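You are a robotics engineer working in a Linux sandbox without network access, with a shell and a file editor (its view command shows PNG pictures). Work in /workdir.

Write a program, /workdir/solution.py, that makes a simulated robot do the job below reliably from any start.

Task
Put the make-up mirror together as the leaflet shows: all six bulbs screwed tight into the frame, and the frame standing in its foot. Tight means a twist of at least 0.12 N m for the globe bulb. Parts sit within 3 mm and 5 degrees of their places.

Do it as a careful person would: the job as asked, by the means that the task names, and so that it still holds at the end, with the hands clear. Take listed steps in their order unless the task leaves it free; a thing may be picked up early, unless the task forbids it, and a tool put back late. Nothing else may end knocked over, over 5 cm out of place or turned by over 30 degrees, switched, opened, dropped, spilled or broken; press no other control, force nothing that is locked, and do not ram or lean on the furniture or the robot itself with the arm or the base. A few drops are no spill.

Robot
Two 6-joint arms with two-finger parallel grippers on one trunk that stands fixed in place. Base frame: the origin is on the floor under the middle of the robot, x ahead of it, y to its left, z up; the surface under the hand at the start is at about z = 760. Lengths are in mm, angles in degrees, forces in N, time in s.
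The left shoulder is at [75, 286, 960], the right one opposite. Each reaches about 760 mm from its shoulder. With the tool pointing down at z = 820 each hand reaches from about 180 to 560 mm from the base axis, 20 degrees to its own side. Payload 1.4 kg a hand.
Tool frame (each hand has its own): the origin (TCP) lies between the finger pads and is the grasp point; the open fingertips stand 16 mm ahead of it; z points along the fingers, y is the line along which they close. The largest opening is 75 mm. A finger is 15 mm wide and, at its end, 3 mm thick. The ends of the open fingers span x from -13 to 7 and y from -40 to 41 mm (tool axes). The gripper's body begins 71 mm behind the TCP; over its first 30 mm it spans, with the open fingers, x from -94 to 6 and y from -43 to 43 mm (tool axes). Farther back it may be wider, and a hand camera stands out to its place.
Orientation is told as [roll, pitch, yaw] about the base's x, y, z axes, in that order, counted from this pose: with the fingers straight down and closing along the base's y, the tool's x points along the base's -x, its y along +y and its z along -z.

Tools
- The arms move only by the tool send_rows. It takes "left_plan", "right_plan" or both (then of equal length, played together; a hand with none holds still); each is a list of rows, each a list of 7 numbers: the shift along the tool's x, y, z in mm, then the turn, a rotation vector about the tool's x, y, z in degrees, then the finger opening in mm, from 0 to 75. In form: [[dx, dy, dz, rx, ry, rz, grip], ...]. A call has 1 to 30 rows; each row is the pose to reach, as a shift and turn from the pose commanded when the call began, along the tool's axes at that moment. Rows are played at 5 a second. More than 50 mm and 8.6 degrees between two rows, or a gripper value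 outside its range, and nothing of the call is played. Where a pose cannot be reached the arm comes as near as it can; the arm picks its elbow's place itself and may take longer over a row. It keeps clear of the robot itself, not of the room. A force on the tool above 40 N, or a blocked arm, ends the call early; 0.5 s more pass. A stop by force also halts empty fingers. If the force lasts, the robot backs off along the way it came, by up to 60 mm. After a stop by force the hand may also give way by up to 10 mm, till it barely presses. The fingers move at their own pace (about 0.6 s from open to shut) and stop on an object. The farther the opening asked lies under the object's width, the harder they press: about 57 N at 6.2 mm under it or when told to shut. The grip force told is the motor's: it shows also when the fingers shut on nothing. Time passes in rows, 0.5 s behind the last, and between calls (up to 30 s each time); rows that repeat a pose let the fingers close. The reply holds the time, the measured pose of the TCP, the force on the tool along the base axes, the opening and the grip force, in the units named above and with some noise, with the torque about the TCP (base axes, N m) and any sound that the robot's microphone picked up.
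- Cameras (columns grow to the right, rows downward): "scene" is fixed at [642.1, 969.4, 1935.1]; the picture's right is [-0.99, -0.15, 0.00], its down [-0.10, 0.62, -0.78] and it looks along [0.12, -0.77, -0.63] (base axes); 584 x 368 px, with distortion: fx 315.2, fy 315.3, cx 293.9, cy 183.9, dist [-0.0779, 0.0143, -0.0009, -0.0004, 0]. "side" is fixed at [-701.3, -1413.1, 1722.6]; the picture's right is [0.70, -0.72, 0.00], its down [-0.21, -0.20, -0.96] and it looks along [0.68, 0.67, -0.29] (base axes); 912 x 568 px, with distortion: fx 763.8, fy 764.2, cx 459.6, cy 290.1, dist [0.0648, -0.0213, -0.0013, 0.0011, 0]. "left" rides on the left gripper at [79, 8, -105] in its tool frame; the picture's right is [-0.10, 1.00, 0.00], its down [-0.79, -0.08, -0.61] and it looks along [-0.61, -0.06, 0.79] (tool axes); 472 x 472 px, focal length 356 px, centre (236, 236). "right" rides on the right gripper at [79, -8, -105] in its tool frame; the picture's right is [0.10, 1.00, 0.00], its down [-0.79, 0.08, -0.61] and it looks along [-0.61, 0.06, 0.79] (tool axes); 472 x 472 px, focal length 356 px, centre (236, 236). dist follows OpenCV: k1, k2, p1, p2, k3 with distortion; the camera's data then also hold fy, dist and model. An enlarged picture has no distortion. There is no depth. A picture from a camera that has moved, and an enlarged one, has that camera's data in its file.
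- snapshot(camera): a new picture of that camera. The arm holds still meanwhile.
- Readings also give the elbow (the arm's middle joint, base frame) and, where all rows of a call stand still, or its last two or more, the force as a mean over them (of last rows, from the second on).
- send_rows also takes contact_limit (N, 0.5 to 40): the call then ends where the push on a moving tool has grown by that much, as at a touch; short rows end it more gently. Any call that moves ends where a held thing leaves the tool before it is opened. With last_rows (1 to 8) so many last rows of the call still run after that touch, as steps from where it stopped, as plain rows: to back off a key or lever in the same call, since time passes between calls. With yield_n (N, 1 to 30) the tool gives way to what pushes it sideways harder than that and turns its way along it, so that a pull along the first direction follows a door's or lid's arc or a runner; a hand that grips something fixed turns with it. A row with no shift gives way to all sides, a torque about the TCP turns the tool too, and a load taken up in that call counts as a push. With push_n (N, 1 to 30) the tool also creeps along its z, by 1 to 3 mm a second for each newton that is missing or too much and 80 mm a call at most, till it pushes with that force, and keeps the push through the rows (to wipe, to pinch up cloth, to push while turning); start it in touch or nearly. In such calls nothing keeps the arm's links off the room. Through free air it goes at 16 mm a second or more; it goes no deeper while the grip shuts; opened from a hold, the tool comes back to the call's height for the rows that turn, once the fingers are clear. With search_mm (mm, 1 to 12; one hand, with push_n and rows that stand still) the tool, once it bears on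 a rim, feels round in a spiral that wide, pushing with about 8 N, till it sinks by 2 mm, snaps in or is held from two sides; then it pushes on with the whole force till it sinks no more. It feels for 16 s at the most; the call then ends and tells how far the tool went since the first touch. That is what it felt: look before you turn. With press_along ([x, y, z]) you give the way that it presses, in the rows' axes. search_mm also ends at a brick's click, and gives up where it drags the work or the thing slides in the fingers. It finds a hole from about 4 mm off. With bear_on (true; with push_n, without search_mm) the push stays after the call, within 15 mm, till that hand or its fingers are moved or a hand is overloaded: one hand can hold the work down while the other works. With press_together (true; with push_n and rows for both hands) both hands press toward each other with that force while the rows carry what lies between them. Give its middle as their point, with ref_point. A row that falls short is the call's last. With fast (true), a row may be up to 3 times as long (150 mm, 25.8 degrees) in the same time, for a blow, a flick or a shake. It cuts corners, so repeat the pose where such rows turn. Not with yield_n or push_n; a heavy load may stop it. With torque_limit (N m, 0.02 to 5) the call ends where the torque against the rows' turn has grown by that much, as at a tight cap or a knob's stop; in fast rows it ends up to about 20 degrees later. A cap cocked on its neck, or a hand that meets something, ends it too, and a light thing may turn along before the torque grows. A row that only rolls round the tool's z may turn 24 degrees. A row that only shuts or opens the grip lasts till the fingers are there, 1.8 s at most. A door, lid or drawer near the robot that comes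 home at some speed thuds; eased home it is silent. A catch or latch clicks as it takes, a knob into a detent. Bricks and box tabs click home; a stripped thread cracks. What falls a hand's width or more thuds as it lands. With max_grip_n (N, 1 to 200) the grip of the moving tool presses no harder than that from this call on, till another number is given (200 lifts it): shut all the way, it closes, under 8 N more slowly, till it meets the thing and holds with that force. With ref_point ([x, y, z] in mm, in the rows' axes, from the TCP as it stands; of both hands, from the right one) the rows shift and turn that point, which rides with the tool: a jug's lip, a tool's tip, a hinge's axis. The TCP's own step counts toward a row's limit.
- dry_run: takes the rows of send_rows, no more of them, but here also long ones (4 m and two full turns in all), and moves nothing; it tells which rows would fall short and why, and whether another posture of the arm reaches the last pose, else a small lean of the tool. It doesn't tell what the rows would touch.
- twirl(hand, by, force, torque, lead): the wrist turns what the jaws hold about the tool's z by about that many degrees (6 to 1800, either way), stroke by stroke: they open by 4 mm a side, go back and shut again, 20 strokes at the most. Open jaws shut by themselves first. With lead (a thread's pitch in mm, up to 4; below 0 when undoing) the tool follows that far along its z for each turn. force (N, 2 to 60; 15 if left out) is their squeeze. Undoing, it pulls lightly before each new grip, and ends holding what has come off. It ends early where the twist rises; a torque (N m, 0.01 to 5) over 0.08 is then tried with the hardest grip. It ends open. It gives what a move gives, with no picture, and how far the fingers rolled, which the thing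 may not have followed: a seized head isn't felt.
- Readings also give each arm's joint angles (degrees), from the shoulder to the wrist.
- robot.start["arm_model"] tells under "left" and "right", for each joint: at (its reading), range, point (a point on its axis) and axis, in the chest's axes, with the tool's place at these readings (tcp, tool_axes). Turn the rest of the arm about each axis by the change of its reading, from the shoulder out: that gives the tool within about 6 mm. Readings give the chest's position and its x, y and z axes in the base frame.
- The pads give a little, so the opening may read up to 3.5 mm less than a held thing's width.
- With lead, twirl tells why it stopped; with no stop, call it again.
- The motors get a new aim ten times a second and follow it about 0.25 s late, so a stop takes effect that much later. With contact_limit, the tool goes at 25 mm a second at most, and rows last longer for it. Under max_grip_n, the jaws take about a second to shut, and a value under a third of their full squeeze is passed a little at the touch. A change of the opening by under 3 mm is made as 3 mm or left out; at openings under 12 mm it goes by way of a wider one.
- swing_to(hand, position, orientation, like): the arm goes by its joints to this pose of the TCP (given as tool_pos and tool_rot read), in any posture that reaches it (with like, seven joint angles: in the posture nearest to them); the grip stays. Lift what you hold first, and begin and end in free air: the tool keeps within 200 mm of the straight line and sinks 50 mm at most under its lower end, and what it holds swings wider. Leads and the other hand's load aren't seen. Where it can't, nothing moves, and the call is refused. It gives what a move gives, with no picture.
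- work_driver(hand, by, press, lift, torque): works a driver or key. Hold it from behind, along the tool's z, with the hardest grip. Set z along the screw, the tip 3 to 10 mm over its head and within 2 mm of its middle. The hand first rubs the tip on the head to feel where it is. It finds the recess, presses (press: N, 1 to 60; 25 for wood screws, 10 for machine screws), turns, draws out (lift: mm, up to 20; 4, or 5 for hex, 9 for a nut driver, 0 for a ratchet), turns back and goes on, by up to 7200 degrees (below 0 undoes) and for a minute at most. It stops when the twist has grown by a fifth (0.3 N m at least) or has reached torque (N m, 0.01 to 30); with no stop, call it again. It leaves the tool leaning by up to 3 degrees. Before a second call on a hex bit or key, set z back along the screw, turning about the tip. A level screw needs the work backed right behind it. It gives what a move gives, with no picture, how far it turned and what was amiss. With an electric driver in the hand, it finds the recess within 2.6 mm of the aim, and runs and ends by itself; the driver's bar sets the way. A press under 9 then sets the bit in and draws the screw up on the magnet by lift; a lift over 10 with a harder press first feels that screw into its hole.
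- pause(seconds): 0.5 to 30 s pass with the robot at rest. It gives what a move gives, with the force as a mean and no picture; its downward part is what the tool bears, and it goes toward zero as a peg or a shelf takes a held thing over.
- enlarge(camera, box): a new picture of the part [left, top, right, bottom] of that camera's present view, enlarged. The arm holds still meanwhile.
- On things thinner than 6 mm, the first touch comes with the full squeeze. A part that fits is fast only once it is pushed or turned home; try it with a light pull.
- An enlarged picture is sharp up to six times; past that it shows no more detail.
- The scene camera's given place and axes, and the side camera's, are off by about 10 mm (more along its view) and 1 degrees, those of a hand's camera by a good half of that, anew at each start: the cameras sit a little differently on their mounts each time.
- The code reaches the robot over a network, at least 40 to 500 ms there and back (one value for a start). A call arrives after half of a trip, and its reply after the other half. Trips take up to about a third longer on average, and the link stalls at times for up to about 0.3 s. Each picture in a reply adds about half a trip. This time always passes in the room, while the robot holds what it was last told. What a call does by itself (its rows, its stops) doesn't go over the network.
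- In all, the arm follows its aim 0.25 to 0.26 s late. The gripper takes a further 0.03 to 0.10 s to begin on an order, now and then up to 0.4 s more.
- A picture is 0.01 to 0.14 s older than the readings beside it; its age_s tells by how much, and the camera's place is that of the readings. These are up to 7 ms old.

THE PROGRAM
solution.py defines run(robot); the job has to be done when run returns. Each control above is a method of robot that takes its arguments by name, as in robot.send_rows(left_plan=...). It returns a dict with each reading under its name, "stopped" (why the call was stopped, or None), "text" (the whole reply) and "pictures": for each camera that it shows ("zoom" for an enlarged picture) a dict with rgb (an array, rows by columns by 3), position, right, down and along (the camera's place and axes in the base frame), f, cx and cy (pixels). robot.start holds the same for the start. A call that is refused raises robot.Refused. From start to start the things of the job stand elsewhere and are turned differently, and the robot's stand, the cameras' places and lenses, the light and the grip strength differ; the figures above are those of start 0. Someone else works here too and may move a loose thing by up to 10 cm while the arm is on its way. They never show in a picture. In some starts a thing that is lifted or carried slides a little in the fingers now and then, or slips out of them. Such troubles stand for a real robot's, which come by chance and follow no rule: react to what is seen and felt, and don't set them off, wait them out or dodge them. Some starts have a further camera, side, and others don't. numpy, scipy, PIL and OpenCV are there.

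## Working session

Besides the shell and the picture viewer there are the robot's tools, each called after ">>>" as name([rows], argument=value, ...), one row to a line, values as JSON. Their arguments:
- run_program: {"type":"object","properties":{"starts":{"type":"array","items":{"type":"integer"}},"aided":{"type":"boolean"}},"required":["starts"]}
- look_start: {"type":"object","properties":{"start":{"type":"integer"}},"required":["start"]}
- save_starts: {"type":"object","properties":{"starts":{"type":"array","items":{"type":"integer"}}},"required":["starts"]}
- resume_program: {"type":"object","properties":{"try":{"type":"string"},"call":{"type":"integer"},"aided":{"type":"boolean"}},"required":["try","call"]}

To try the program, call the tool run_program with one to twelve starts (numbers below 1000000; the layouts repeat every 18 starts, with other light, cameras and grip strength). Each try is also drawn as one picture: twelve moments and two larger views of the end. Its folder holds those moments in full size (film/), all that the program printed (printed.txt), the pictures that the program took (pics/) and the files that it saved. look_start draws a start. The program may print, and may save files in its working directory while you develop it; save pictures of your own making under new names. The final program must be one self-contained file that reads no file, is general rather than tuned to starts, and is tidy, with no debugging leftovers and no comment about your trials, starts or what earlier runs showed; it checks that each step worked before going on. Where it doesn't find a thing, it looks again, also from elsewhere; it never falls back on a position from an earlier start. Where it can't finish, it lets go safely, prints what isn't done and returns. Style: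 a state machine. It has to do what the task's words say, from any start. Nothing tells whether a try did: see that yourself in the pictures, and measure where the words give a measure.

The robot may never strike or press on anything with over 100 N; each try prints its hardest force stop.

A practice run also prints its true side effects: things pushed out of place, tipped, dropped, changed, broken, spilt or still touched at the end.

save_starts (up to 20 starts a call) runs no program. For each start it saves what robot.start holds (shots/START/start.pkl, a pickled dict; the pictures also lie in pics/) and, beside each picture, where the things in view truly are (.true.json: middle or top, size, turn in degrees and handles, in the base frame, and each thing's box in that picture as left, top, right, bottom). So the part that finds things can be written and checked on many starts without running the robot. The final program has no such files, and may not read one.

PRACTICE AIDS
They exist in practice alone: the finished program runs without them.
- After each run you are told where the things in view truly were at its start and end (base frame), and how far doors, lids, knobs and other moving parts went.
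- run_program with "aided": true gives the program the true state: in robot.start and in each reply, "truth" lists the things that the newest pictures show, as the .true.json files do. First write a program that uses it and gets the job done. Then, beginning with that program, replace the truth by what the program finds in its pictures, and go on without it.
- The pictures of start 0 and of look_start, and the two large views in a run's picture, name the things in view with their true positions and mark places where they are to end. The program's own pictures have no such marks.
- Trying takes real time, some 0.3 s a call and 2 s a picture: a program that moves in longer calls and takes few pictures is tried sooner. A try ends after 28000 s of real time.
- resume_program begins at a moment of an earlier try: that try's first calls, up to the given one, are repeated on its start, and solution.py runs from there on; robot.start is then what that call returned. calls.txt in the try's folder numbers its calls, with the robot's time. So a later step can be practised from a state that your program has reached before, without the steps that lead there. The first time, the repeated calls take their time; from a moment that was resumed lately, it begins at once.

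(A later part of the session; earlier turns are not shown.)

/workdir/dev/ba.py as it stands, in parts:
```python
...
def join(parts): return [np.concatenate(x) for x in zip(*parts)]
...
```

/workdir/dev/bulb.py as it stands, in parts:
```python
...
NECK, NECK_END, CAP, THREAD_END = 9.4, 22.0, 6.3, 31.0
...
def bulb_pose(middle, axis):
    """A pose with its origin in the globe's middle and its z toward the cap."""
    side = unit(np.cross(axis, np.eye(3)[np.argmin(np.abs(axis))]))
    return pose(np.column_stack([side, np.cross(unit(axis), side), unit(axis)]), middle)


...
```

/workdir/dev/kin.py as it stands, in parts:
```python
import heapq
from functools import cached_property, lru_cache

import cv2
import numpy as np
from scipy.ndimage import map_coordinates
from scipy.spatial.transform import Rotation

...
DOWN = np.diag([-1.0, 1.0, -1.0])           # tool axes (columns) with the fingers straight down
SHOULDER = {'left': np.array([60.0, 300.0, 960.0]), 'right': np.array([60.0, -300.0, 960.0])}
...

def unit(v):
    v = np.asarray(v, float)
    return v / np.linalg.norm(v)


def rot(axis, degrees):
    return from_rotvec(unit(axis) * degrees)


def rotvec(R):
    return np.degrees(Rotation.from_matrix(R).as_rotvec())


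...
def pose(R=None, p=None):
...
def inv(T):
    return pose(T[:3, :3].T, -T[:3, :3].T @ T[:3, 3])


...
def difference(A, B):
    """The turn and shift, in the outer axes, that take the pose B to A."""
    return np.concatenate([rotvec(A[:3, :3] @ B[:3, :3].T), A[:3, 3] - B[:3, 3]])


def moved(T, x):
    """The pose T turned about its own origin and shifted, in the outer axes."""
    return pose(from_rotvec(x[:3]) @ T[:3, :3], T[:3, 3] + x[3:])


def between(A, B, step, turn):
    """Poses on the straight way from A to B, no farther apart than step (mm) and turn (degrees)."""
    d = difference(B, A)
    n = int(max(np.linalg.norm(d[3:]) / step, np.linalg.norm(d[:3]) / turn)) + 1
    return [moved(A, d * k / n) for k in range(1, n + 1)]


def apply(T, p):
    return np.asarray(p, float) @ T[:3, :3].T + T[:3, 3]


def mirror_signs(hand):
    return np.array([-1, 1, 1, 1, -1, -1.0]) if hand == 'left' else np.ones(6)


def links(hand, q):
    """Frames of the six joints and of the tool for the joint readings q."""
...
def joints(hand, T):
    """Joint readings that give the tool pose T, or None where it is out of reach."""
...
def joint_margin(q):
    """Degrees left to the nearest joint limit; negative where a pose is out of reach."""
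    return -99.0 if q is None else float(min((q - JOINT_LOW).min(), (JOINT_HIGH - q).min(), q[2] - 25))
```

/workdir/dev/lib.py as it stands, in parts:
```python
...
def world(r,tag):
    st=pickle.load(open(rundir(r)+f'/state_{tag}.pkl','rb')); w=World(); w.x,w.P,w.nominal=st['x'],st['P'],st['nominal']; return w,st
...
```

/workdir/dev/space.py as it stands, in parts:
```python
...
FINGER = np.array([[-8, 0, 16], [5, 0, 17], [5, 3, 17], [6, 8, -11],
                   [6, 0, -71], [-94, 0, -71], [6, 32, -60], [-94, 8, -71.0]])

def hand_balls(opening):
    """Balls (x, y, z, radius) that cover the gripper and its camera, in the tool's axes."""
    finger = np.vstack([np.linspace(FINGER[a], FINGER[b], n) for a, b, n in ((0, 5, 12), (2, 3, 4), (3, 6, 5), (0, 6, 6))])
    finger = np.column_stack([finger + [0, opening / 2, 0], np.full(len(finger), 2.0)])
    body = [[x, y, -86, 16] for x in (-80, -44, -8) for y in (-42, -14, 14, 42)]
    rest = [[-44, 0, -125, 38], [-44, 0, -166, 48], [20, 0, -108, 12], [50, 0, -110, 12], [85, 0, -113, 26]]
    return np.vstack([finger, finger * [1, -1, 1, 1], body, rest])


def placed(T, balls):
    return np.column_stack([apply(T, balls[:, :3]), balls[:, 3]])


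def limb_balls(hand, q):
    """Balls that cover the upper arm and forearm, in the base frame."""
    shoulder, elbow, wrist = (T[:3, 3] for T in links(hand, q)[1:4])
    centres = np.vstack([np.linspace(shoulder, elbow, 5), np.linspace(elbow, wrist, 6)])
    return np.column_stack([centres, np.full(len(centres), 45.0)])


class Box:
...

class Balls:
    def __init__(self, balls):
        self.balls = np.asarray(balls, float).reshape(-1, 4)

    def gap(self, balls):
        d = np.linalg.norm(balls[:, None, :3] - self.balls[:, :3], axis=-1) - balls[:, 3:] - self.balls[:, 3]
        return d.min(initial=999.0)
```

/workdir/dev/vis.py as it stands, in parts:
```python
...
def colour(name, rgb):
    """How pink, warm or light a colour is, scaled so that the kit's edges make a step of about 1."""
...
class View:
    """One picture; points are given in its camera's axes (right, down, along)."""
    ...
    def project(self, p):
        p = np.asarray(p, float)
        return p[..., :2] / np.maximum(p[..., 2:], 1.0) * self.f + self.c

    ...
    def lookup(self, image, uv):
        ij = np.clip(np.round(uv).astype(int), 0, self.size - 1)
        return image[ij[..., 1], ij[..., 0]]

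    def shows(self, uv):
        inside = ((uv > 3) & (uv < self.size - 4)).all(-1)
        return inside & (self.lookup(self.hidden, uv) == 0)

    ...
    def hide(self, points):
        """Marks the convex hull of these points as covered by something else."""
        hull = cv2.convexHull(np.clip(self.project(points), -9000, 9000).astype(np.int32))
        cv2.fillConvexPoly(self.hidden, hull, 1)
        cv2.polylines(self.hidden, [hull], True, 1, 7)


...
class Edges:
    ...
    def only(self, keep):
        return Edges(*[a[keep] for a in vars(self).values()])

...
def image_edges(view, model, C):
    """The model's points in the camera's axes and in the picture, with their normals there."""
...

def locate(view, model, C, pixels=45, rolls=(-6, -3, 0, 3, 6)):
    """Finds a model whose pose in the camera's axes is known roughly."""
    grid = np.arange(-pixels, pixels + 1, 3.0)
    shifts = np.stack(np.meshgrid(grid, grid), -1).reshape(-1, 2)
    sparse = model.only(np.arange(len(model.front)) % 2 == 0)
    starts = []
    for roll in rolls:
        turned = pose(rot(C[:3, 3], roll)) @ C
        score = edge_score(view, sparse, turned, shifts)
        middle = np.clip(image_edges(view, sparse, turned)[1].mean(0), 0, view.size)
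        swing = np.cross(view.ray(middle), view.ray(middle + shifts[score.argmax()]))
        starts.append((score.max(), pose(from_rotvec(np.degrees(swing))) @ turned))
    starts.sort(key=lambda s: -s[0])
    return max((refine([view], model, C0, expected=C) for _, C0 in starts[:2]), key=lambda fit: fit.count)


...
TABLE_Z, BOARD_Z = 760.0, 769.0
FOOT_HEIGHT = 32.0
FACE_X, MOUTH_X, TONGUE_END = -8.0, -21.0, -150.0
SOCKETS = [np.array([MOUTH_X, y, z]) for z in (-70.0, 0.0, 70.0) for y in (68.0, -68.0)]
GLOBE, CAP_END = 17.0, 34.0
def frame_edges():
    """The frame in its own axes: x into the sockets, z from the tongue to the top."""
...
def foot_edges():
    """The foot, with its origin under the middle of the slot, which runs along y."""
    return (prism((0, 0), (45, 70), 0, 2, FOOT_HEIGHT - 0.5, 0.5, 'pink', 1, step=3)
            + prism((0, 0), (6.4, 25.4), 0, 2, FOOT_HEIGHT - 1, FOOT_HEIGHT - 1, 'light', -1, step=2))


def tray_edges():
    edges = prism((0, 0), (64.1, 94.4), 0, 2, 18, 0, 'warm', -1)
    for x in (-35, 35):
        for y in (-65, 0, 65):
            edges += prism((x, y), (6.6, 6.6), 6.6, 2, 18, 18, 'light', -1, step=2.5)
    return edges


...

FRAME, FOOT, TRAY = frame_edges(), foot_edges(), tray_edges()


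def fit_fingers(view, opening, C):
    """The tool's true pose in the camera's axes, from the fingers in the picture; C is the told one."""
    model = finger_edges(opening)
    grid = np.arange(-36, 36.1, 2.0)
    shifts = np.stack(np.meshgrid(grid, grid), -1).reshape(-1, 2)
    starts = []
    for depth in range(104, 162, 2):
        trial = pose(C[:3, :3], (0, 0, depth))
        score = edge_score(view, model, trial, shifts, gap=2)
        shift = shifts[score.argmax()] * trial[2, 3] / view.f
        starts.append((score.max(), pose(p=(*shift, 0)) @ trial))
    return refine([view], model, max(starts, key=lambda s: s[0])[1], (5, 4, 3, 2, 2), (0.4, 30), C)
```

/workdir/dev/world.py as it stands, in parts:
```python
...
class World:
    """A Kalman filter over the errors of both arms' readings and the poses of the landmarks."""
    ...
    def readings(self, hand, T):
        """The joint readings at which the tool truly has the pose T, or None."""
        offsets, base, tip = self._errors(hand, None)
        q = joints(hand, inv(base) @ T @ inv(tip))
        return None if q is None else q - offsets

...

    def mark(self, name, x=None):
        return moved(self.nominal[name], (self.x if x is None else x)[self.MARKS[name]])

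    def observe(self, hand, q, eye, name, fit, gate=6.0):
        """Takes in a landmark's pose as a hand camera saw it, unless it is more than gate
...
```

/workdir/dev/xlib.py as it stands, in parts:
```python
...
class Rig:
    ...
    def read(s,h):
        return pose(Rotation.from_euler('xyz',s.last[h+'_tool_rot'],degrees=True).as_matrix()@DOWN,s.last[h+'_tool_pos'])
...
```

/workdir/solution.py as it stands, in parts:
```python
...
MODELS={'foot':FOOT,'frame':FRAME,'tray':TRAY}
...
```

View /workdir/tmp/a.png

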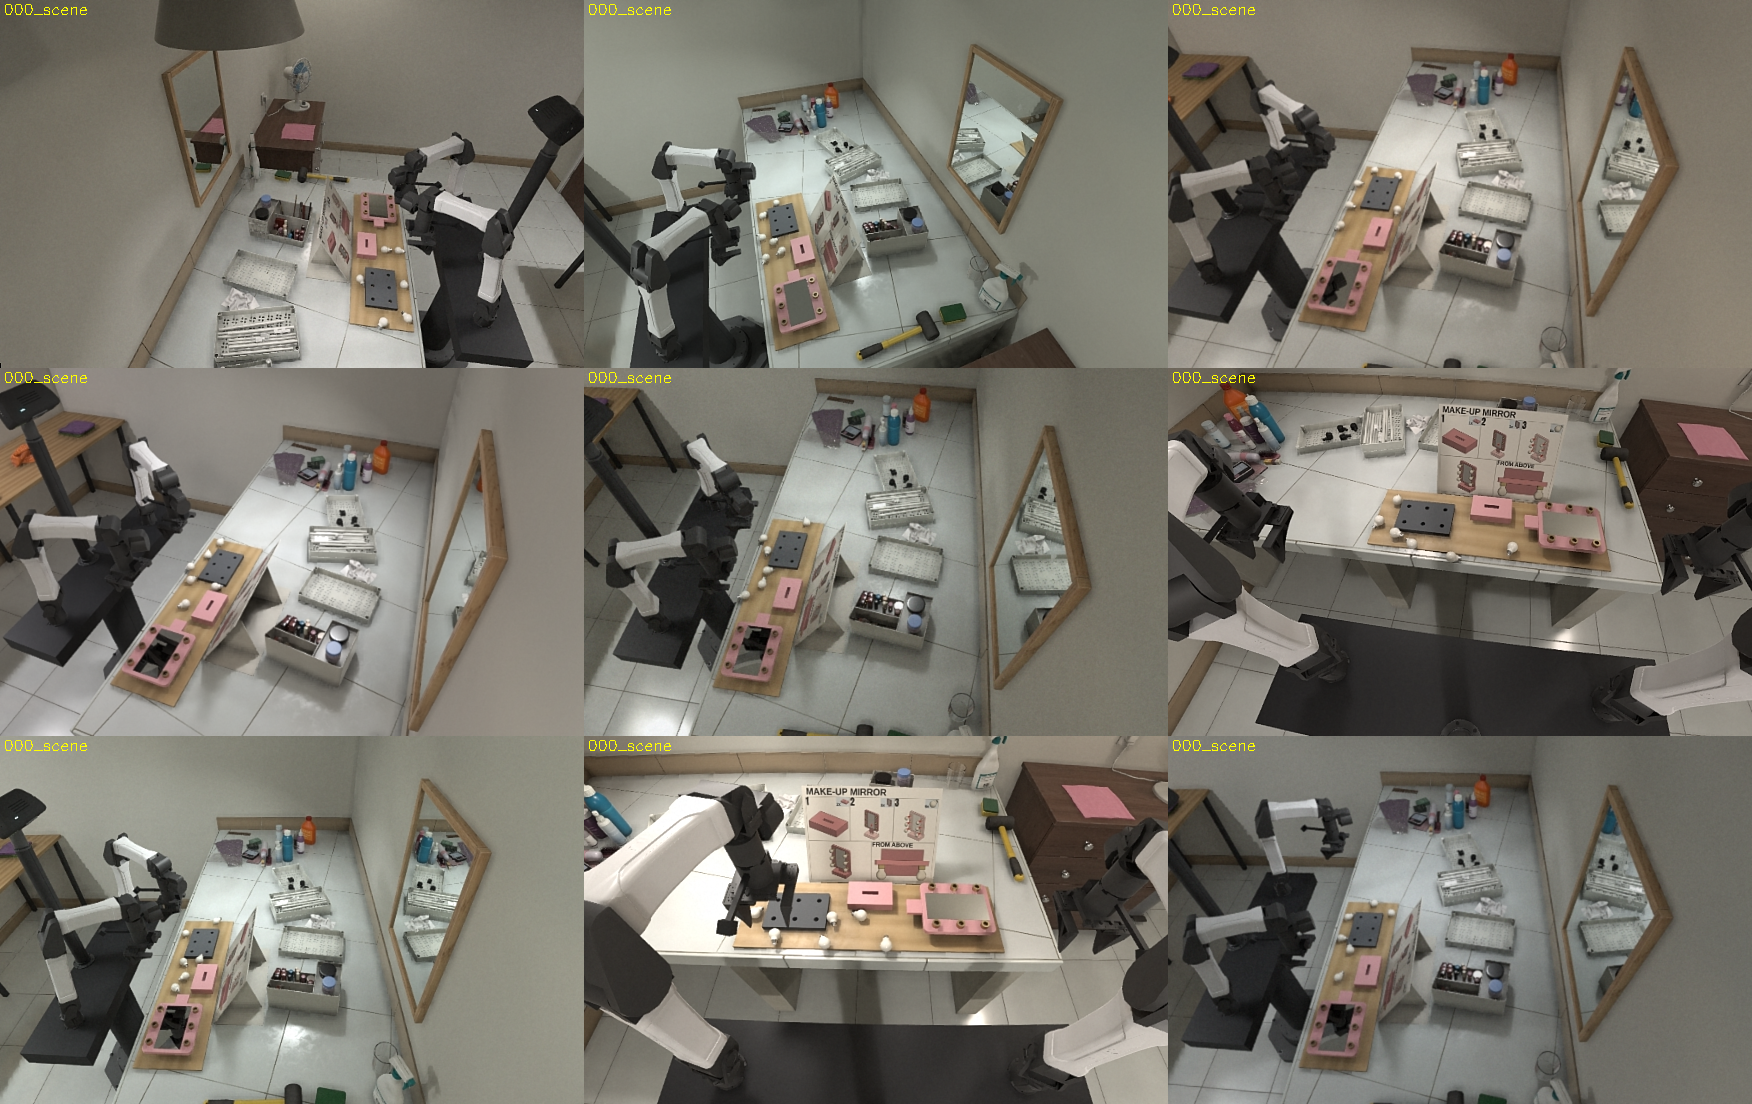

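```bash
cd /workdir/dev; mkdir -p old; cp *.py old/; python3 - <<'P'
s=open('space.py').read()
s=s.replace("def hand_balls(opening):","@lru_cache\ndef hand_balls(opening):")
s=s.replace('''def placed(T, balls):''','''BULB_BALLS = np.array([[0, 0, 0, GLOBE], [0, 0, 17, NECK], [0, 0, 28, 7]])
FRAME_BALLS = np.array([[-4, y, z, 17] for y in range(-75, 76, 25) for z in range(-90, 91, 30)]
                       + [[0, y, z, 8] for y in (-18, 0, 18) for z in (-115, -130, -143)], float)


def placed(T, balls):''')
s=s.replace('''class Balls:
    def __init__(self, balls):
        self.balls = np.asarray(balls, float).reshape(-1, 4)

    def gap(self, balls):
        d = np.linalg.norm(balls[:, None, :3] - self.balls[:, :3], axis=-1) - balls[:, 3:] - self.balls[:, 3]
        return d.min(initial=999.0)
''','''class Balls:
    def __init__(self, balls, margin=0.0):
        self.balls = balls + [0, 0, 0, margin]

    def gap(self, balls):
        return (cdist(balls[:, :3], self.balls[:, :3]) - balls[:, 3:] - self.balls[:, 3]).min()


def shortest_route(nodes, passable):
    """The shortest chain from the first to the last of these joint readings whose links are passable."""
    cost = cdist(nodes * JOINT_WEIGHT, nodes * JOINT_WEIGHT) + 10
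    queue, reached = [(0.0, 0.0, [0])], set()
    while queue:
        _, spent, chain = heapq.heappop(queue)
        i = chain[-1]
        if i in reached or (i and not passable(nodes[chain[-2]], nodes[i])):
            continue
        if i == len(nodes) - 1:
            return nodes[chain[1:]]
        reached.add(i)
        for j in set(range(len(nodes))) - reached:
            heapq.heappush(queue, (spent + cost[i, j] + cost[j, -1], spent + cost[i, j], chain + [j]))
    return None
''')
open('space.py','w').write(s)
s=open('kin.py').read()
s=s.replace("from scipy.spatial.transform","from scipy.spatial.distance import cdist\nfrom scipy.spatial.transform")
s=s.replace("from functools import cached_property, lru_cache\n","from functools import cached_property, lru_cache\nfrom itertools import product\n")
s=s.replace("118.0])\n\n\ndef unit","118.0])\nJOINT_WEIGHT = np.array([1.0, 1.0, 0.8, 0.5, 0.4, 0.3])   # how far each joint swings the hand\n\n\ndef unit")
s=s.replace('''def rotvec(R):''','''def heading(azimuth, elevation):
    a, e = np.radians([azimuth, elevation])
    return np.array([np.cos(a) * np.cos(e), np.sin(a) * np.cos(e), np.sin(e)])


def bearing(v):
    """The azimuth and elevation of a direction."""
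    return np.degrees([np.arctan2(v[1], v[0]), np.arctan2(v[2], np.hypot(v[0], v[1]))])


def tilted(azimuth, tilt):
    """The tool's axes with the fingers raised from straight down by tilt, toward the azimuth."""
    return rot(Z, azimuth) @ rot(Y, -tilt) @ DOWN


def rotvec(R):''')
s=s.replace('''def mirror_signs(hand):''','''def shifted(T, v):
    return pose(T[:3, :3], T[:3, 3] + v)


def mirror_signs(hand):''')
open('kin.py','w').write(s)
s=open('vis.py').read()
s=s.replace('''def locate(view, model, C,''','''def spot(view, camera, model, T, reach, yaws):
    """The pose, slid from T over the table by up to reach and turned by one of the yaws, at which
    the model's coloured outline best meets edges."""
    model = model.only(model.channel != 'light')
    model = model.only(np.arange(len(model.front)) % (len(model.front) // 60) == 0)
    image = cv2.GaussianBlur(colour(model.channel[0], view.rgb), (0, 0), 2.5)
    grid = np.arange(-reach, reach + 1, 5.0)
    slides = np.stack(np.meshgrid(grid, grid, 0), -1).reshape(-1, 3)
    best = []
    for yaw in yaws:
        turned = moved(T, np.array([0, 0, yaw, 0, 0, 0]))
        P, _, n = image_edges(view, model, inv(camera) @ turned)
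        uv = view.project(P + (slides @ camera[:3, :3])[:, None])
        step = (view.lookup(image, uv - 6 * n) - view.lookup(image, uv + 6 * n)) * model.sign
        score = ((np.clip(step, -0.1, 0.6) - 0.15) * view.shows(uv)).sum(1)
        best.append((score.max(), shifted(turned, slides[score.argmax()])))
    return max(best, key=lambda b: b[0])[1]


def locate(view, model, C,''')
s=s.replace("FRAME, FOOT, TRAY = frame_edges(), foot_edges(), tray_edges()\n","FRAME, FOOT, TRAY = frame_edges(), foot_edges(), tray_edges()\nMODELS = {'frame': FRAME, 'foot': FOOT, 'tray': TRAY}\n")
s=s.replace("def fit_fingers(","def fit_fingers(")
open('vis.py','w').write(s)
s=open('world.py').read()
s=s.replace('''    def mark(self, name, x=None):''','''    def drift(self, hand, degrees):
        """Allows that an arm's errors have changed with its posture."""
        joint = np.r_[self.ARMS[hand]][:6]
        self.P[joint, joint] += degrees ** 2

    def mark(self, name, x=None):''')
open('world.py','w').write(s)
P
cat > arm.py <<'P'


# ---------------------------------------------------------------- the arms

FRICTION_LAG = np.array([0.2, 0.5, 0.33, 0.25, 0.25, 0.27])   # degrees by which a moving joint trails its aim
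JOINT_PLAY = np.array([0.25, 0.2, 0.25, 0.45, 0.45, 0.5])    # a move this long takes up half of that
CAMERA_PLACE, CAMERA_PITCH = np.array([79.0, 0.0, -105.0]), 37.7
CLEARANCE = 20.0


class Trouble(Exception):
    """A step did not come off."""


class Link:
    """The robot's controls, and the newest readings."""

    def __init__(self, robot):
        self.robot, self.now = robot, dict(robot.start)

    def call(self, name, **arguments):
        try:
            reply = getattr(self.robot, name)(**arguments)
        except self.robot.Refused as refusal:
            raise Trouble(f'{name} was refused: {refusal}') from None
        self.now.update(reply)
        return reply


class Arm:
    """One arm with its hand camera. Poses are true ones: the errors of the readings and the
    joints' friction are made up for."""

    def __init__(self, link, world, hand):
        self.link, self.world, self.hand = link, world, hand
        self.grip = 75.0                     # the opening last commanded
        self.load = np.zeros((0, 4))         # balls that cover what the hand holds
        self.eye = None                      # the tool's pose in the camera's axes
        self.forget_aim()

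    def forget_aim(self):
        self.aim = self.goal = self.q        # the joint angles last commanded, and those meant
        self.sag = np.zeros(6)
        self.way = np.zeros(6)               # the way in which each joint was last driven

    def reading(self, name):
        return self.link.now[f'{self.hand}_{name}']

    @property
    def told(self):
        return pose(Rotation.from_euler('xyz', self.reading('tool_rot'), degrees=True).as_matrix() @ DOWN,
                    self.reading('tool_pos'))

    @property
    def q(self):
        q = joints(self.hand, self.told)
        return np.delete(self.reading('joint angles'), 2) if q is None else q

    @property
    def tool(self):
        return self.world.tool(self.hand, self.q)

    @property
    def camera(self):
        return self.tool @ inv(self.eye)

    @property
    def opening(self):
        return self.reading('opening')

    def azimuth_to(self, point):
        return bearing(point - SHOULDER[self.hand])[0]

    def margin(self, T):
        return joint_margin(self.world.readings(self.hand, T))

    def solve(self, T):
        q = self.world.readings(self.hand, T)
        if joint_margin(q) < -1:
            raise Trouble(f'the {self.hand} hand cannot reach {T[:3, 3].round()}')
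        return q

    def balls(self, q, opening=None):
        hand = np.vstack([hand_balls(round(self.opening if opening is None else opening)), self.load])
        return np.vstack([placed(self.world.tool(self.hand, q), hand), limb_balls(self.hand, q)])

    def gaps(self, q, solids, opening=None):
        balls = self.balls(q, opening)
        return np.array([solid.gap(balls) for solid in solids])

    def room(self, T, solids, opening=None, margin=5.0):
        """The least gap to the solids at the pose T; negative where the pose is out of easy reach."""
        q = self.world.readings(self.hand, T)
        return self.gaps(q, solids, opening).min() if joint_margin(q) > margin else -99.0

    def play(self, aims, grip=None, **options):
        """Commands these joint angles, a row each; raises Trouble where the arm is stopped."""
        self.grip = self.grip if grip is None else float(grip)
        for i in range(0, len(aims), 30):
            origin = inv(links(self.hand, self.aim)[-1])
            steps = [origin @ links(self.hand, q)[-1] for q in aims[i:i + 30]]
            plan = [[*map(float, S[:3, 3]), *map(float, rotvec(S[:3, :3])), self.grip] for S in steps]
            reply = self.link.call('send_rows', **{f'{self.hand}_plan': plan}, **options)
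            self.aim = aims[i:i + 30][-1]
            if reply['stopped']:
                self.forget_aim()
                raise Trouble(reply['stopped'])
            if 'short by' in reply['text']:
                self.relax()
                if len(aims) > 1:
                    raise Trouble(f'the {self.hand} arm fell short')

    def relax(self):
        """Makes the present pose the commanded one."""
        self.forget_aim()
        self.link.call('swing_to', hand=self.hand, position=self.reading('tool_pos'), orientation=self.reading('tool_rot'))

    def follow(self, path, hold=3, touching=False, **options):
        """Runs through these joint readings, each aim ahead by its joint's friction. In free air
        the arm's present sag is made up for; while touching, the sag found before stays."""
        if not touching:
            self.goal, self.sag = self.q, self.aim - self.q - self.way * FRICTION_LAG
        aims = []
        for q in path:
            self.way = np.clip(self.way + (q - self.goal) / JOINT_PLAY, -1, 1)
            self.goal = q
            aims.append(q + self.sag + self.way * FRICTION_LAG)
        self.play(aims + aims[-1:] * hold, **options)

    def through(self, poses, step=30.0, turn=6.0, touching=False, **options):
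        """Moves the TCP along straight lines through these poses."""
        corners = [self.world.tool(self.hand, self.goal if touching else self.q), *poses]
        path = [self.solve(T) for A, B in zip(corners, corners[1:]) for T in between(A, B, step, turn)]
        self.follow(path, touching=touching, **options)

    def line(self, T, step=30.0, turn=6.0, **options):
        self.through([T], step, turn, **options)

    def evenly(self, a, b, step, turn):
        """Joint readings from a to b, with all joints turning evenly."""
        poses = [links(self.hand, q)[-1] for q in np.linspace(a, b, 7)]
        d = np.array([difference(A, B) for A, B in zip(poses[1:], poses)])
        n = int(6.3 * max(np.linalg.norm(d[:, 3:], axis=1).max() / step, np.linalg.norm(d[:, :3], axis=1).max() / turn)) + 1
        return list(np.linspace(a, b, n + 1)[1:])

    def travel(self, T, solids, step=32.0, turn=6.5):
        """Moves to the pose T by a way that keeps clear of the solids."""
        a, b = self.q, self.solve(T)
        need = np.minimum(CLEARANCE, np.minimum(self.gaps(a, solids), self.gaps(b, solids)) - 3)

        def clear(q):
            return (self.gaps(q, solids) >= need).all()

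        def passable(p, q):
            return all(map(clear, self.evenly(p, q, 14, 5)))

        route = [b]
        if not passable(a, b):
            ends = [links(self.hand, q)[-1] for q in np.linspace(a, b, 5)]
            asides = product(ends, (0, -60, -140), (0, 60, 140, 240))
            stops = [joints(self.hand, shifted(E, (back, 0, up))) for E, back, up in asides if back or up]
            route = shortest_route(np.array([a, *[q for q in stops if joint_margin(q) > 4 and clear(q)], b]), passable)
            if route is None:
                raise Trouble(f'the {self.hand} arm finds no free way')
        self.follow([q for p, r in zip([a, *route], route) for q in self.evenly(p, r, step, turn)])
        self.world.drift(self.hand, 0.15)

    def settle(self, T, point=(0, 0, 0), within=0.8, tries=5):
        """Corrects until a point of the tool is where the pose T puts it."""
        for _ in range(tries):
            if (np.linalg.norm(apply(T, point) - apply(self.tool, point)) < within
                    and np.linalg.norm(difference(T, self.tool)[:3]) < 1.5):
                return
            self.follow(list(self.q + np.outer((0.25, 0.5, 0.7), self.solve(T) - self.q)), hold=2)

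    def shut(self, force):
        self.play([self.aim], 0, max_grip_n=force)

    def open(self, opening):
        self.play([self.aim], opening)
        self.load = np.zeros((0, 4))
        self.relax()

    def viewpoints(self, target, azimuth, elevation, distance):
        """Tool poses from which the camera shows the target clear of the fingers, those that are
        nearest to the wished line of sight first."""
        level = np.cos(np.radians(elevation))
        changes = sorted(product(range(-60, 61, 10), range(-32, 33, 8), (1, 1.15, 0.85, 1.35), range(-50, 51, 25)),
                         key=lambda c: (c[0] * (0.2 + level)) ** 2 + c[1] ** 2 + (90 * c[2] - 90) ** 2 + (0.4 * c[3]) ** 2)
        for turn, rise, stretch, spin in changes:
            sight = heading(azimuth + turn, elevation + rise)
            R = rot(sight, spin) @ tilted(azimuth + turn, 90 + elevation + rise - CAMERA_PITCH + 19.5)
            yield pose(R, target - sight * distance * stretch - R @ CAMERA_PLACE)

    def view(self):
        view = View(self.link.call('snapshot', camera=self.hand)['pictures'][self.hand])
        if self.eye is None:
            self.eye = fit_fingers(view, self.opening, inv(view.told) @ self.told).C
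        self.hide_hand(view, self.eye)
        return view

    def zoom(self, view, point, size):
        """An enlarged picture of a square, size mm wide, round a point that the view shows."""
        P = apply(inv(self.camera), point)
        half = int(np.clip(view.f * size / P[2] / 2, 40, 200))
        middle = np.clip(view.project(P), half, view.size - half).astype(int)
        box = [int(edge) for edge in (*(middle - half), *(middle + half))]
        enlarged = View(self.link.call('enlarge', camera=self.hand, box=box)['pictures']['zoom'])
        self.hide_hand(enlarged, self.eye)
        return enlarged

    def hide_hand(self, view, C, sides=(1, -1)):
        """Marks where this hand, at the pose C in a camera's axes, covers that camera's picture."""
        for side in sides:
            finger = (FINGER + [0, self.opening / 2, 0]) * [1, side, 1]
            view.hide(apply(C, finger[:6]))
            view.hide(apply(C, finger[[0, 3, 4, 5, 6, 7]]))
        view.hide(apply(C, [[x, y, z] for x in (-94, 4) for y in (-70, 70) for z in (-62, -75)]))
P
cat > bench.py <<'P'


# ---------------------------------------------------------------- looking at the table

LYING = np.column_stack([-Z, X, -Y])          # the frame on its back, its tongue to the left
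TRAY_TOP = 18.0
TRAY_HOLES = [np.array([x, y, TRAY_TOP]) for x in (35.0, -35.0) for y in (65.0, 0.0, -65.0)]
RESTING = {'tray': pose(p=(0, 0, BOARD_Z)), 'foot': pose(p=(0, 0, BOARD_Z)), 'frame': pose(LYING, (0, 0, 812))}
ON_THE_BOARD = [0.2, 0.2, 10, 60, 60, 0.5]    # how far a thing's turn and shift are open when it lies flat
ANYHOW = [8, 8, 10, 60, 60, 15]


class Bench:
    """What is known of the things on the table, and the ways of looking at them."""

    def __init__(self, robot):
        self.link, self.world = Link(robot), World()
        self.left, self.right = Arm(self.link, self.world, 'left'), Arm(self.link, self.world, 'right')
        self.loose = []          # poses of the bulbs that lie about
        self.fitted = set()      # the sockets that hold a bulb

    def other(self, arm):
        return self.right if arm is self.left else self.left

    def mark(self, name):
        return self.world.mark(name)

    @property
    def board(self):
        return self.mark('tray') @ pose(p=(0, -230, 0))

    def furniture(self):
        if 'tray' not in self.world.nominal:
            return [Box(pose(), (150, -2000, 0), (2000, 2000, 840)), Box(pose(), (490, -2000, 0), (2000, 2000, 1030))]
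        board = self.board
        return [Box(board, (-175, -2000, -700), (2000, 2000, TABLE_Z - BOARD_Z)),
                Box(board, (-125, -400, -9), (125, 400, 0)),
                Box(board, (-95, -370, 0), (95, -150, 35)),                                  # the frame's rests
                Box(board @ pose(rot(Y, 17), (128, 0, -9)), (0, -212, 0), (250, 212, 285)),  # the leaflet
                Box(self.mark('tray'), (-64, -95, 0), (64, 95, TRAY_TOP))]

    def mirror(self):
        """The foot and, unless a hand holds it, the frame with its bulbs."""
        solids = []
        if 'foot' in self.world.nominal:
            solids.append(Box(self.mark('foot'), (-45, -70, 0), (45, 70, FOOT_HEIGHT)))
        if 'frame' in self.world.nominal:
            F = self.mark('frame')
            solids += [Box(F, (FACE_X, -90, -105), (8, 90, 105)), Box(F, (-6, -25, TONGUE_END), (6, 25, 0)),
                       Balls(placed(F, np.array([[*socket + 7 * X, 13] for socket in SOCKETS])))]
            solids += [Balls(placed(F @ bulb_pose(SOCKETS[k] - 24 * X, X), BULB_BALLS)) for k in self.fitted]
        return solids

    def solids(self, arm=None):
        """All that the arm has to keep clear of."""
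        solids = self.furniture() + self.mirror() + [Balls(placed(B, BULB_BALLS)) for B in self.loose]
        if arm:
            solids += [Balls(self.other(arm).balls(self.other(arm).q), 36), Box(pose(), (-200, -200, 0), (70, 200, 2000))]
        return solids

    def travel(self, arm, T, **options):
        arm.travel(T, self.solids(arm), **options)

    def park(self, arm):
        """Takes the arm up and out to its own side."""
        side = 1 if arm is self.left else -1
        T = pose(tilted(0, 25), (330, 390 * side, 1030))
        if np.linalg.norm(arm.tool[:3, 3] - T[:3, 3]) > 40:
            self.travel(arm, T)

    def look_at(self, arm, target, distance, azimuth=None, elevation=-70, shunned=(), blockers=()):
        """Turns the arm's camera on the target and takes a picture."""
        solids = self.solids(arm) + list(shunned)
        azimuth = arm.azimuth_to(target) if azimuth is None else azimuth
        for T in arm.viewpoints(target, azimuth, elevation, distance):
            sight = np.column_stack([np.linspace(target, apply(T, CAMERA_PLACE), 30)[3:], np.full(27, 5.0)])
            if arm.room(T, solids) > CLEARANCE + 5 and all(blocker.gap(sight) > 0 for blocker in blockers):
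                self.travel(arm, T)
                return arm.view()
        raise Trouble(f'the {arm.hand} camera gets no view of {target.round()}')

    def recognise(self, arm, view, name, T, reach, yaws):
        """The fit of a landmark that the view shows somewhere round the pose T, or None."""
        C = inv(arm.camera) @ spot(view, arm.camera, MODELS[name], T, reach, yaws)
        fit = locate(view, MODELS[name], C, pixels=12)
        return fit if fit.share > 0.5 and fit.count > 0.3 * len(MODELS[name].front) else None

    def discover(self, arm, name, places):
        """Looks at these places in turn until a landmark that lies on the table shows."""
        for place in places:
            T = shifted(RESTING[name], (*place[:2], 0))
            view = self.look_at(arm, T[:3, 3], 430, 0.4 * arm.azimuth_to(T[:3, 3]), -62)
            fit = self.recognise(arm, view, name, T, 220, range(-24, 25, 6))
            if fit:
                seen = arm.camera @ fit.C
                if name not in self.world.nominal:
                    turn = rot(Z, rotvec(seen[:3, :3] @ T[:3, :3].T)[2])
                    self.world.place(name, pose(turn @ T[:3, :3], (*seen[:2, 3], T[2, 3])), ANYHOW if name == 'frame' else ON_THE_BOARD)
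                self.world.observe(arm.hand, arm.q, arm.eye, name, fit, gate=9)
                return
        raise Trouble(f'the {name} is not to be seen')
P
cat > dbg.py <<'P'


# ======== debugging layer (not part of the final program)
import pickle, time
np.set_printoptions(precision=2,suppress=True,linewidth=200)
LOG=[]
_call=Link.call
def _logcall(s,name,**kw):
    r=_call(s,name,**kw)
    e={k:v for k,v in s.now.items() if k not in('pictures','arm_model')}; e.update(call=name,kw=kw); LOG.append(e)
    extra=[l for l in r['text'].split('\n') if not l.startswith(('time_s','left_','right_','chest','left joints','right joints','truth'))]
    if r['stopped'] or (extra and name not in('snapshot','enlarge')): print('  #',len(LOG),name,'STOP' if r['stopped'] else '',' | '.join(extra)[:300])
    return r
Link.call=_logcall
CAMS={}
_view=Arm.view
def _logview(a):
    v=_view(a); CAMS[len(LOG)]=dict(hand=a.hand,camera=a.camera,eye=a.eye,opening=a.opening,q=a.q); return v
Arm.view=_logview
_observe=World.observe
def _logobs(w,hand,q,eye,name,fit,gate=6.0):
    before=difference(w.tool(hand,q)@inv(eye)@fit.C,w.mark(name))
    d=_observe(w,hand,q,eye,name,fit,gate)
    if VERBOSE or d>4: print(f'  obs #{len(LOG)} {hand} {name} share {fit.share:.2f} n {fit.count} d {d:.1f}{" REJECTED" if d>=gate else ""} off',before,'res',difference(w.tool(hand,q)@inv(eye)@fit.C,w.mark(name))[3:])
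    return d
World.observe=_logobs
VERBOSE=True
def show(a,tag='',T=None):
    print(f"{tag} #{len(LOG)} t={a.link.now['time_s']} {a.hand}",a.tool[:3,3],'' if T is None else difference(a.tool,T),'lag',a.aim-a.q,'F',a.reading('ft_force'),'M',a.reading('moment'),'open',a.opening,a.reading('grasp_force'))
def truth(b,tag='',key='pink'):
    print(tag,[(t['name'][-5:],t['centre'],t['yaw'],t['tilt']) for t in b.link.now.get('truth',[]) if key in t['name'] or ('bulb' in t['name'] and t['centre'][2]>830)])
def _plain(o): return {k:v for k,v in vars(o).items() if not isinstance(v,(Link,World,Arm,Bench)) and not callable(v)}
def keep(b,tag,**k):
    d=dict(bench=_plain(b),world=_plain(b.world),left=_plain(b.left),right=_plain(b.right),**k)
    pickle.dump(d,open(f'state_{tag}.pkl','wb')); print('KEEP',tag,'call',len(LOG)+globals().get('BASE',0))
def restore(b,d):
    for k,o in(('bench',b),('world',b.world),('left',b.left),('right',b.right)): vars(o).update(d[k])
def dump():
    pickle.dump(LOG,open('log.pkl','wb')); pickle.dump(CAMS,open('cams.pkl','wb'))
P
cat > e13.py <<'P'
def run(robot):
    b=Bench(robot); L,R=b.left,b.right
    try:
        for a in(L,R): a.view(); b.park(a)
        b.discover(L,'tray',[(465,210),(380,300),(560,120),(560,300),(380,120)])
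        b.discover(L,'tray',[b.mark('tray')[:3,3]])
        b.discover(L,'foot',[apply(b.board,(60,0,0))])
        for p in [(x,y,17) for x,ys in((-80,(-30,150,330)),(60,(330,150,-30))) for y in ys]:
            p=apply(b.board,p); b.look_at(L,p,310,0.4*L.azimuth_to(p),-72)
        b.park(L)
        b.discover(R,'foot',[b.mark('foot')[:3,3]])
        b.discover(R,'frame',[apply(b.board,(0,-250,0))])
        for n in MODELS: print(n,b.mark(n)[:3,3],rotvec(b.mark(n)[:3,:3]@RESTING[n][:3,:3].T))
        truth(b)
    finally: keep(b,'end'); dump()
P
cat > mk.sh <<'P'
#!/bin/bash
cd /workdir/dev; cat kin.py vis.py bulb.py space.py world.py arm.py bench.py "$@" > ../solution.py; python3 -m py_compile ../solution.py
P
./mk.sh dbg.py e13.py
```

```text
(no output)
```

>>> run_program(starts=[0,10,17], aided=true)

```text
start 0: the program ran to its end; ended at 47 s after 27 calls; force stops 0; side effects: none; picture: runs/021_start0/film.png
truly, at the start (base frame, mm): pink mirror frame middle [415.0, -308.0, 818.0], turned 180.0 degrees; globe bulb middle [417.0, 321.0, 782.0], turned 10.0 degrees; globe bulb middle [315.0, 122.0, 783.0], turned -58.0 degrees; globe bulb middle [320.0, 279.0, 785.0], turned 38.0 degrees; globe bulb middle [499.0, 134.0, 783.0], turned 52.0 degrees; globe bulb middle [381.0, -57.0, 786.0], turned 96.0 degrees; globe bulb middle [317.0, -59.0, 786.0], turned -93.0 degrees; mirror kit board middle [415.0, -70.0, 782.0], turned -90.0 degrees; pink mirror foot middle [475.0, -70.0, 785.0], turned -90.0 degrees; mirror kit leaflet middle [643.0, -70.0, 893.0], turned -90.0 degrees
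truly, at the end (base frame, mm): pink mirror frame middle [415.0, -308.0, 818.0], turned 180.0 degrees; globe bulb middle [417.0, 321.0, 782.0], turned 10.0 degrees; globe bulb middle [315.0, 122.0, 783.0], turned -58.0 degrees; globe bulb middle [320.0, 279.0, 785.0], turned 38.0 degrees; globe bulb middle [499.0, 134.0, 783.0], turned 52.0 degrees; globe bulb middle [381.0, -57.0, 786.0], turned 96.0 degrees; globe bulb middle [317.0, -59.0, 786.0], turned -93.0 degrees; pink mirror foot middle [475.0, -70.0, 785.0], turned -90.0 degrees; mirror kit board middle [415.0, -70.0, 782.0], turned -90.0 degrees; mirror kit leaflet middle [643.0, -70.0, 893.0], turned -90.0 degrees
  obs #6 left tray share 0.94 n 233 d 0.6 off [ 0.27 -2.19  0.    0.    0.    7.85] res [ 0.03 -0.   -0.03]
  obs #8 left tray share 0.97 n 247 d 1.3 off [-0.7  -0.03  0.03 -1.3  -2.84  0.85] res [-0.07 -0.11  0.01]
  obs #10 left foot share 0.97 n 208 d 1.1 off [-0.39  0.78  0.    0.    0.    0.1 ] res [-0.24 -0.08  0.01]
  obs #25 right foot share 0.99 n 212 d 0.8 off [ 0.12  0.28 -0.69 12.37  6.55 -1.03] res [-0.15 -0.07  0.14]
  obs #27 right frame share 0.91 n 407 d 0.1 off [-0.89  0.09  0.    0.    0.   -1.29] res [ 0. -0. -0.]
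frame [ 410.26 -333.24  810.82] [-0.88  0.08  0.66]
foot [472.91 -70.1  769.01] [-0.04  0.06  0.95]
tray [408.61 159.31 768.99] [ 0.05 -0.02  0.93]
 [('frame', [415.0, -308.0, 818.0], 180.0, 0), (' foot', [475.0, -70.0, 785.0], -90.0, 0)]
KEEP end call 27

start 10: the program ran to its end; ended at 49 s after 27 calls; force stops 0; side effects: none; picture: runs/021_start10/film.png
truly, at the start (base frame, mm): pink mirror frame middle [565.0, -258.0, 818.0], turned -180.0 degrees; globe bulb middle [631.0, 322.0, 783.0], turned -30.0 degrees; globe bulb middle [519.0, 362.0, 783.0], turned 111.0 degrees; globe bulb middle [452.0, 229.0, 783.0], turned 9.0 degrees; globe bulb middle [469.0, -94.0, 786.0], turned -114.0 degrees; globe bulb middle [422.0, 84.0, 774.0], turned -121.0 degrees; globe bulb middle [481.0, 282.0, 786.0], turned -15.0 degrees
truly, at the end (base frame, mm): pink mirror frame middle [565.0, -258.0, 818.0], turned -180.0 degrees; globe bulb middle [631.0, 322.0, 783.0], turned -30.0 degrees; globe bulb middle [519.0, 362.0, 783.0], turned 111.0 degrees; globe bulb middle [452.0, 229.0, 783.0], turned 9.0 degrees; globe bulb middle [469.0, -94.0, 786.0], turned -114.0 degrees; globe bulb middle [422.0, 84.0, 774.0], turned -121.0 degrees; globe bulb middle [481.0, 282.0, 786.0], turned -15.0 degrees; mirror kit board middle [565.0, -20.0, 782.0], turned -90.0 degrees; pink mirror foot middle [625.0, -20.0, 785.0], turned -90.0 degrees
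  # 2 send_rows  head pan, tilt: [6.9, 59.2]
  # 4 send_rows  head pan, tilt: [6.9, 59.2]
  # 5 send_rows  head pan, tilt: [6.9, 59.2]
  obs #6 left tray share 0.94 n 228 d 0.3 off [ 0.36  0.68  0.    0.    0.   -3.47] res [-0.04  0.01  0.03]
  # 7 send_rows  head pan, tilt: [6.9, 59.2]
  obs #8 left tray share 0.96 n 244 d 0.7 off [ 0.08 -0.31  0.15  0.73  0.76  0.87] res [ 0.14  0.04 -0.03]
  # 9 send_rows  head pan, tilt: [6.9, 59.2]
  obs #10 left foot share 1.00 n 214 d 1.0 off [-0.53  0.54  0.    0.    0.    0.21] res [-0.27 -0.09  0.08]
  # 11 send_rows  head pan, tilt: [6.9, 59.2]
  # 13 send_rows  head pan, tilt: [6.9, 59.2]
  # 15 send_rows  head pan, tilt: [6.9, 59.2]
  # 17 send_rows  head pan, tilt: [6.9, 59.2]
  # 19 send_rows  head pan, tilt: [6.9, 59.2]
  # 21 send_rows  head pan, tilt: [6.9, 59.2]
  # 23 send_rows  head pan, tilt: [6.9, 59.2]
  # 24 send_rows  head pan, tilt: [6.9, 59.2]
  obs #25 right foot share 1.00 n 214 d 1.3 off [ 2.18 -3.44  0.67  9.78 21.7  20.8 ] res [ 0.3   0.09 -0.2 ]
  # 26 send_rows  head pan, tilt: [6.9, 59.2]
  obs #27 right frame share 0.91 n 453 d 0.1 off [-0.82 -0.2  -0.    0.    0.   -1.45] res [ 0. -0. -0.]
frame [ 563.77 -294.55  810.68] [-0.82 -0.21 -0.39]
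foot [627.09 -25.37 769.  ] [-0.02  0.03 -0.09]
tray [565.55 203.1  768.99] [ 0.05 -0.03 -0.07]
 [('frame', [565.0, -258.0, 818.0], -180.0, 0), (' foot', [625.0, -20.0, 785.0], -90.0, 0)]
KEEP end call 27

start 17: the program ran to its end; ended at 55 s after 27 calls; force stops 0; side effects: none; picture: runs/021_start17/film.png
truly, at the start (base frame, mm): pink mirror frame middle [365.0, -158.0, 818.0], turned 180.0 degrees; globe bulb middle [336.0, 422.0, 783.0], turned -9.0 degrees; globe bulb middle [462.0, 253.0, 783.0], turned -16.0 degrees; globe bulb middle [275.0, 104.0, 785.0], turned -1.0 degrees; globe bulb middle [258.0, 38.0, 786.0], turned -25.0 degrees; globe bulb middle [327.0, 48.0, 785.0], turned 4.0 degrees; globe bulb middle [333.0, 104.0, 785.0], turned 0.0 degrees; mirror kit board middle [365.0, 80.0, 782.0], turned -90.0 degrees; pink mirror foot middle [425.0, 80.0, 785.0], turned -90.0 degrees; mirror kit leaflet middle [593.0, 80.0, 893.0], turned -90.0 degrees
truly, at the end (base frame, mm): pink mirror frame middle [365.0, -158.0, 818.0], turned 180.0 degrees; globe bulb middle [336.0, 422.0, 783.0], turned -9.0 degrees; globe bulb middle [462.0, 253.0, 783.0], turned -16.0 degrees; globe bulb middle [275.0, 104.0, 785.0], turned -1.0 degrees; globe bulb middle [258.0, 38.0, 786.0], turned -25.0 degrees; globe bulb middle [327.0, 48.0, 785.0], turned 4.0 degrees; globe bulb middle [333.0, 104.0, 785.0], turned 0.0 degrees; mirror kit board middle [365.0, 80.0, 782.0], turned -90.0 degrees; pink mirror foot middle [425.0, 80.0, 785.0], turned -90.0 degrees; mirror kit leaflet middle [593.0, 80.0, 893.0], turned -90.0 degrees
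  obs #6 left tray share 0.98 n 130 d 1.1 off [ 0.87 -3.75  0.    0.    0.    6.87] res [ 0.3  -0.01 -0.78]
  obs #8 left tray share 0.93 n 237 d 1.7 off [ 0.69  1.33  0.71 -2.33  2.63 -3.08] res [-0.23  0.14  0.08]
  obs #10 left foot share 1.00 n 213 d 1.2 off [-0.18  1.03 -0.    0.    0.   -2.18] res [-0.22 -0.11 -0.11]
  obs #25 right foot share 0.84 n 180 d 1.4 off [ -2.38   3.08  -1.29  -0.17 -12.69 -14.63] res [-0.37 -0.23  0.47]
  obs #27 right frame share 0.87 n 411 d 0.1 off [-0.43  0.01  0.    0.    0.   -1.22] res [-0. -0. -0.]
frame [ 371.11 -182.45  810.89] [-0.43  0.01  0.58]
foot [426.25  82.07 768.98] [-0.03  0.06  0.76]
tray [359.99 309.32 769.03] [-0.   -0.04  0.64]
 [('frame', [365.0, -158.0, 818.0], 180.0, 0), (' foot', [425.0, 80.0, 785.0], -90.0, 0)]
KEEP end call 27
```

```bash
cd /workdir/dev; sed -i "s/'right joints','truth'))\]/'right joints','truth','head pan'))]/; s/^VERBOSE=True/VERBOSE=False/" dbg.py; sed -i '/for n in MODELS/d; /truth(b)/d' e13.py; ./mk.sh dbg.py e13.py
```

```text
(no output)
```

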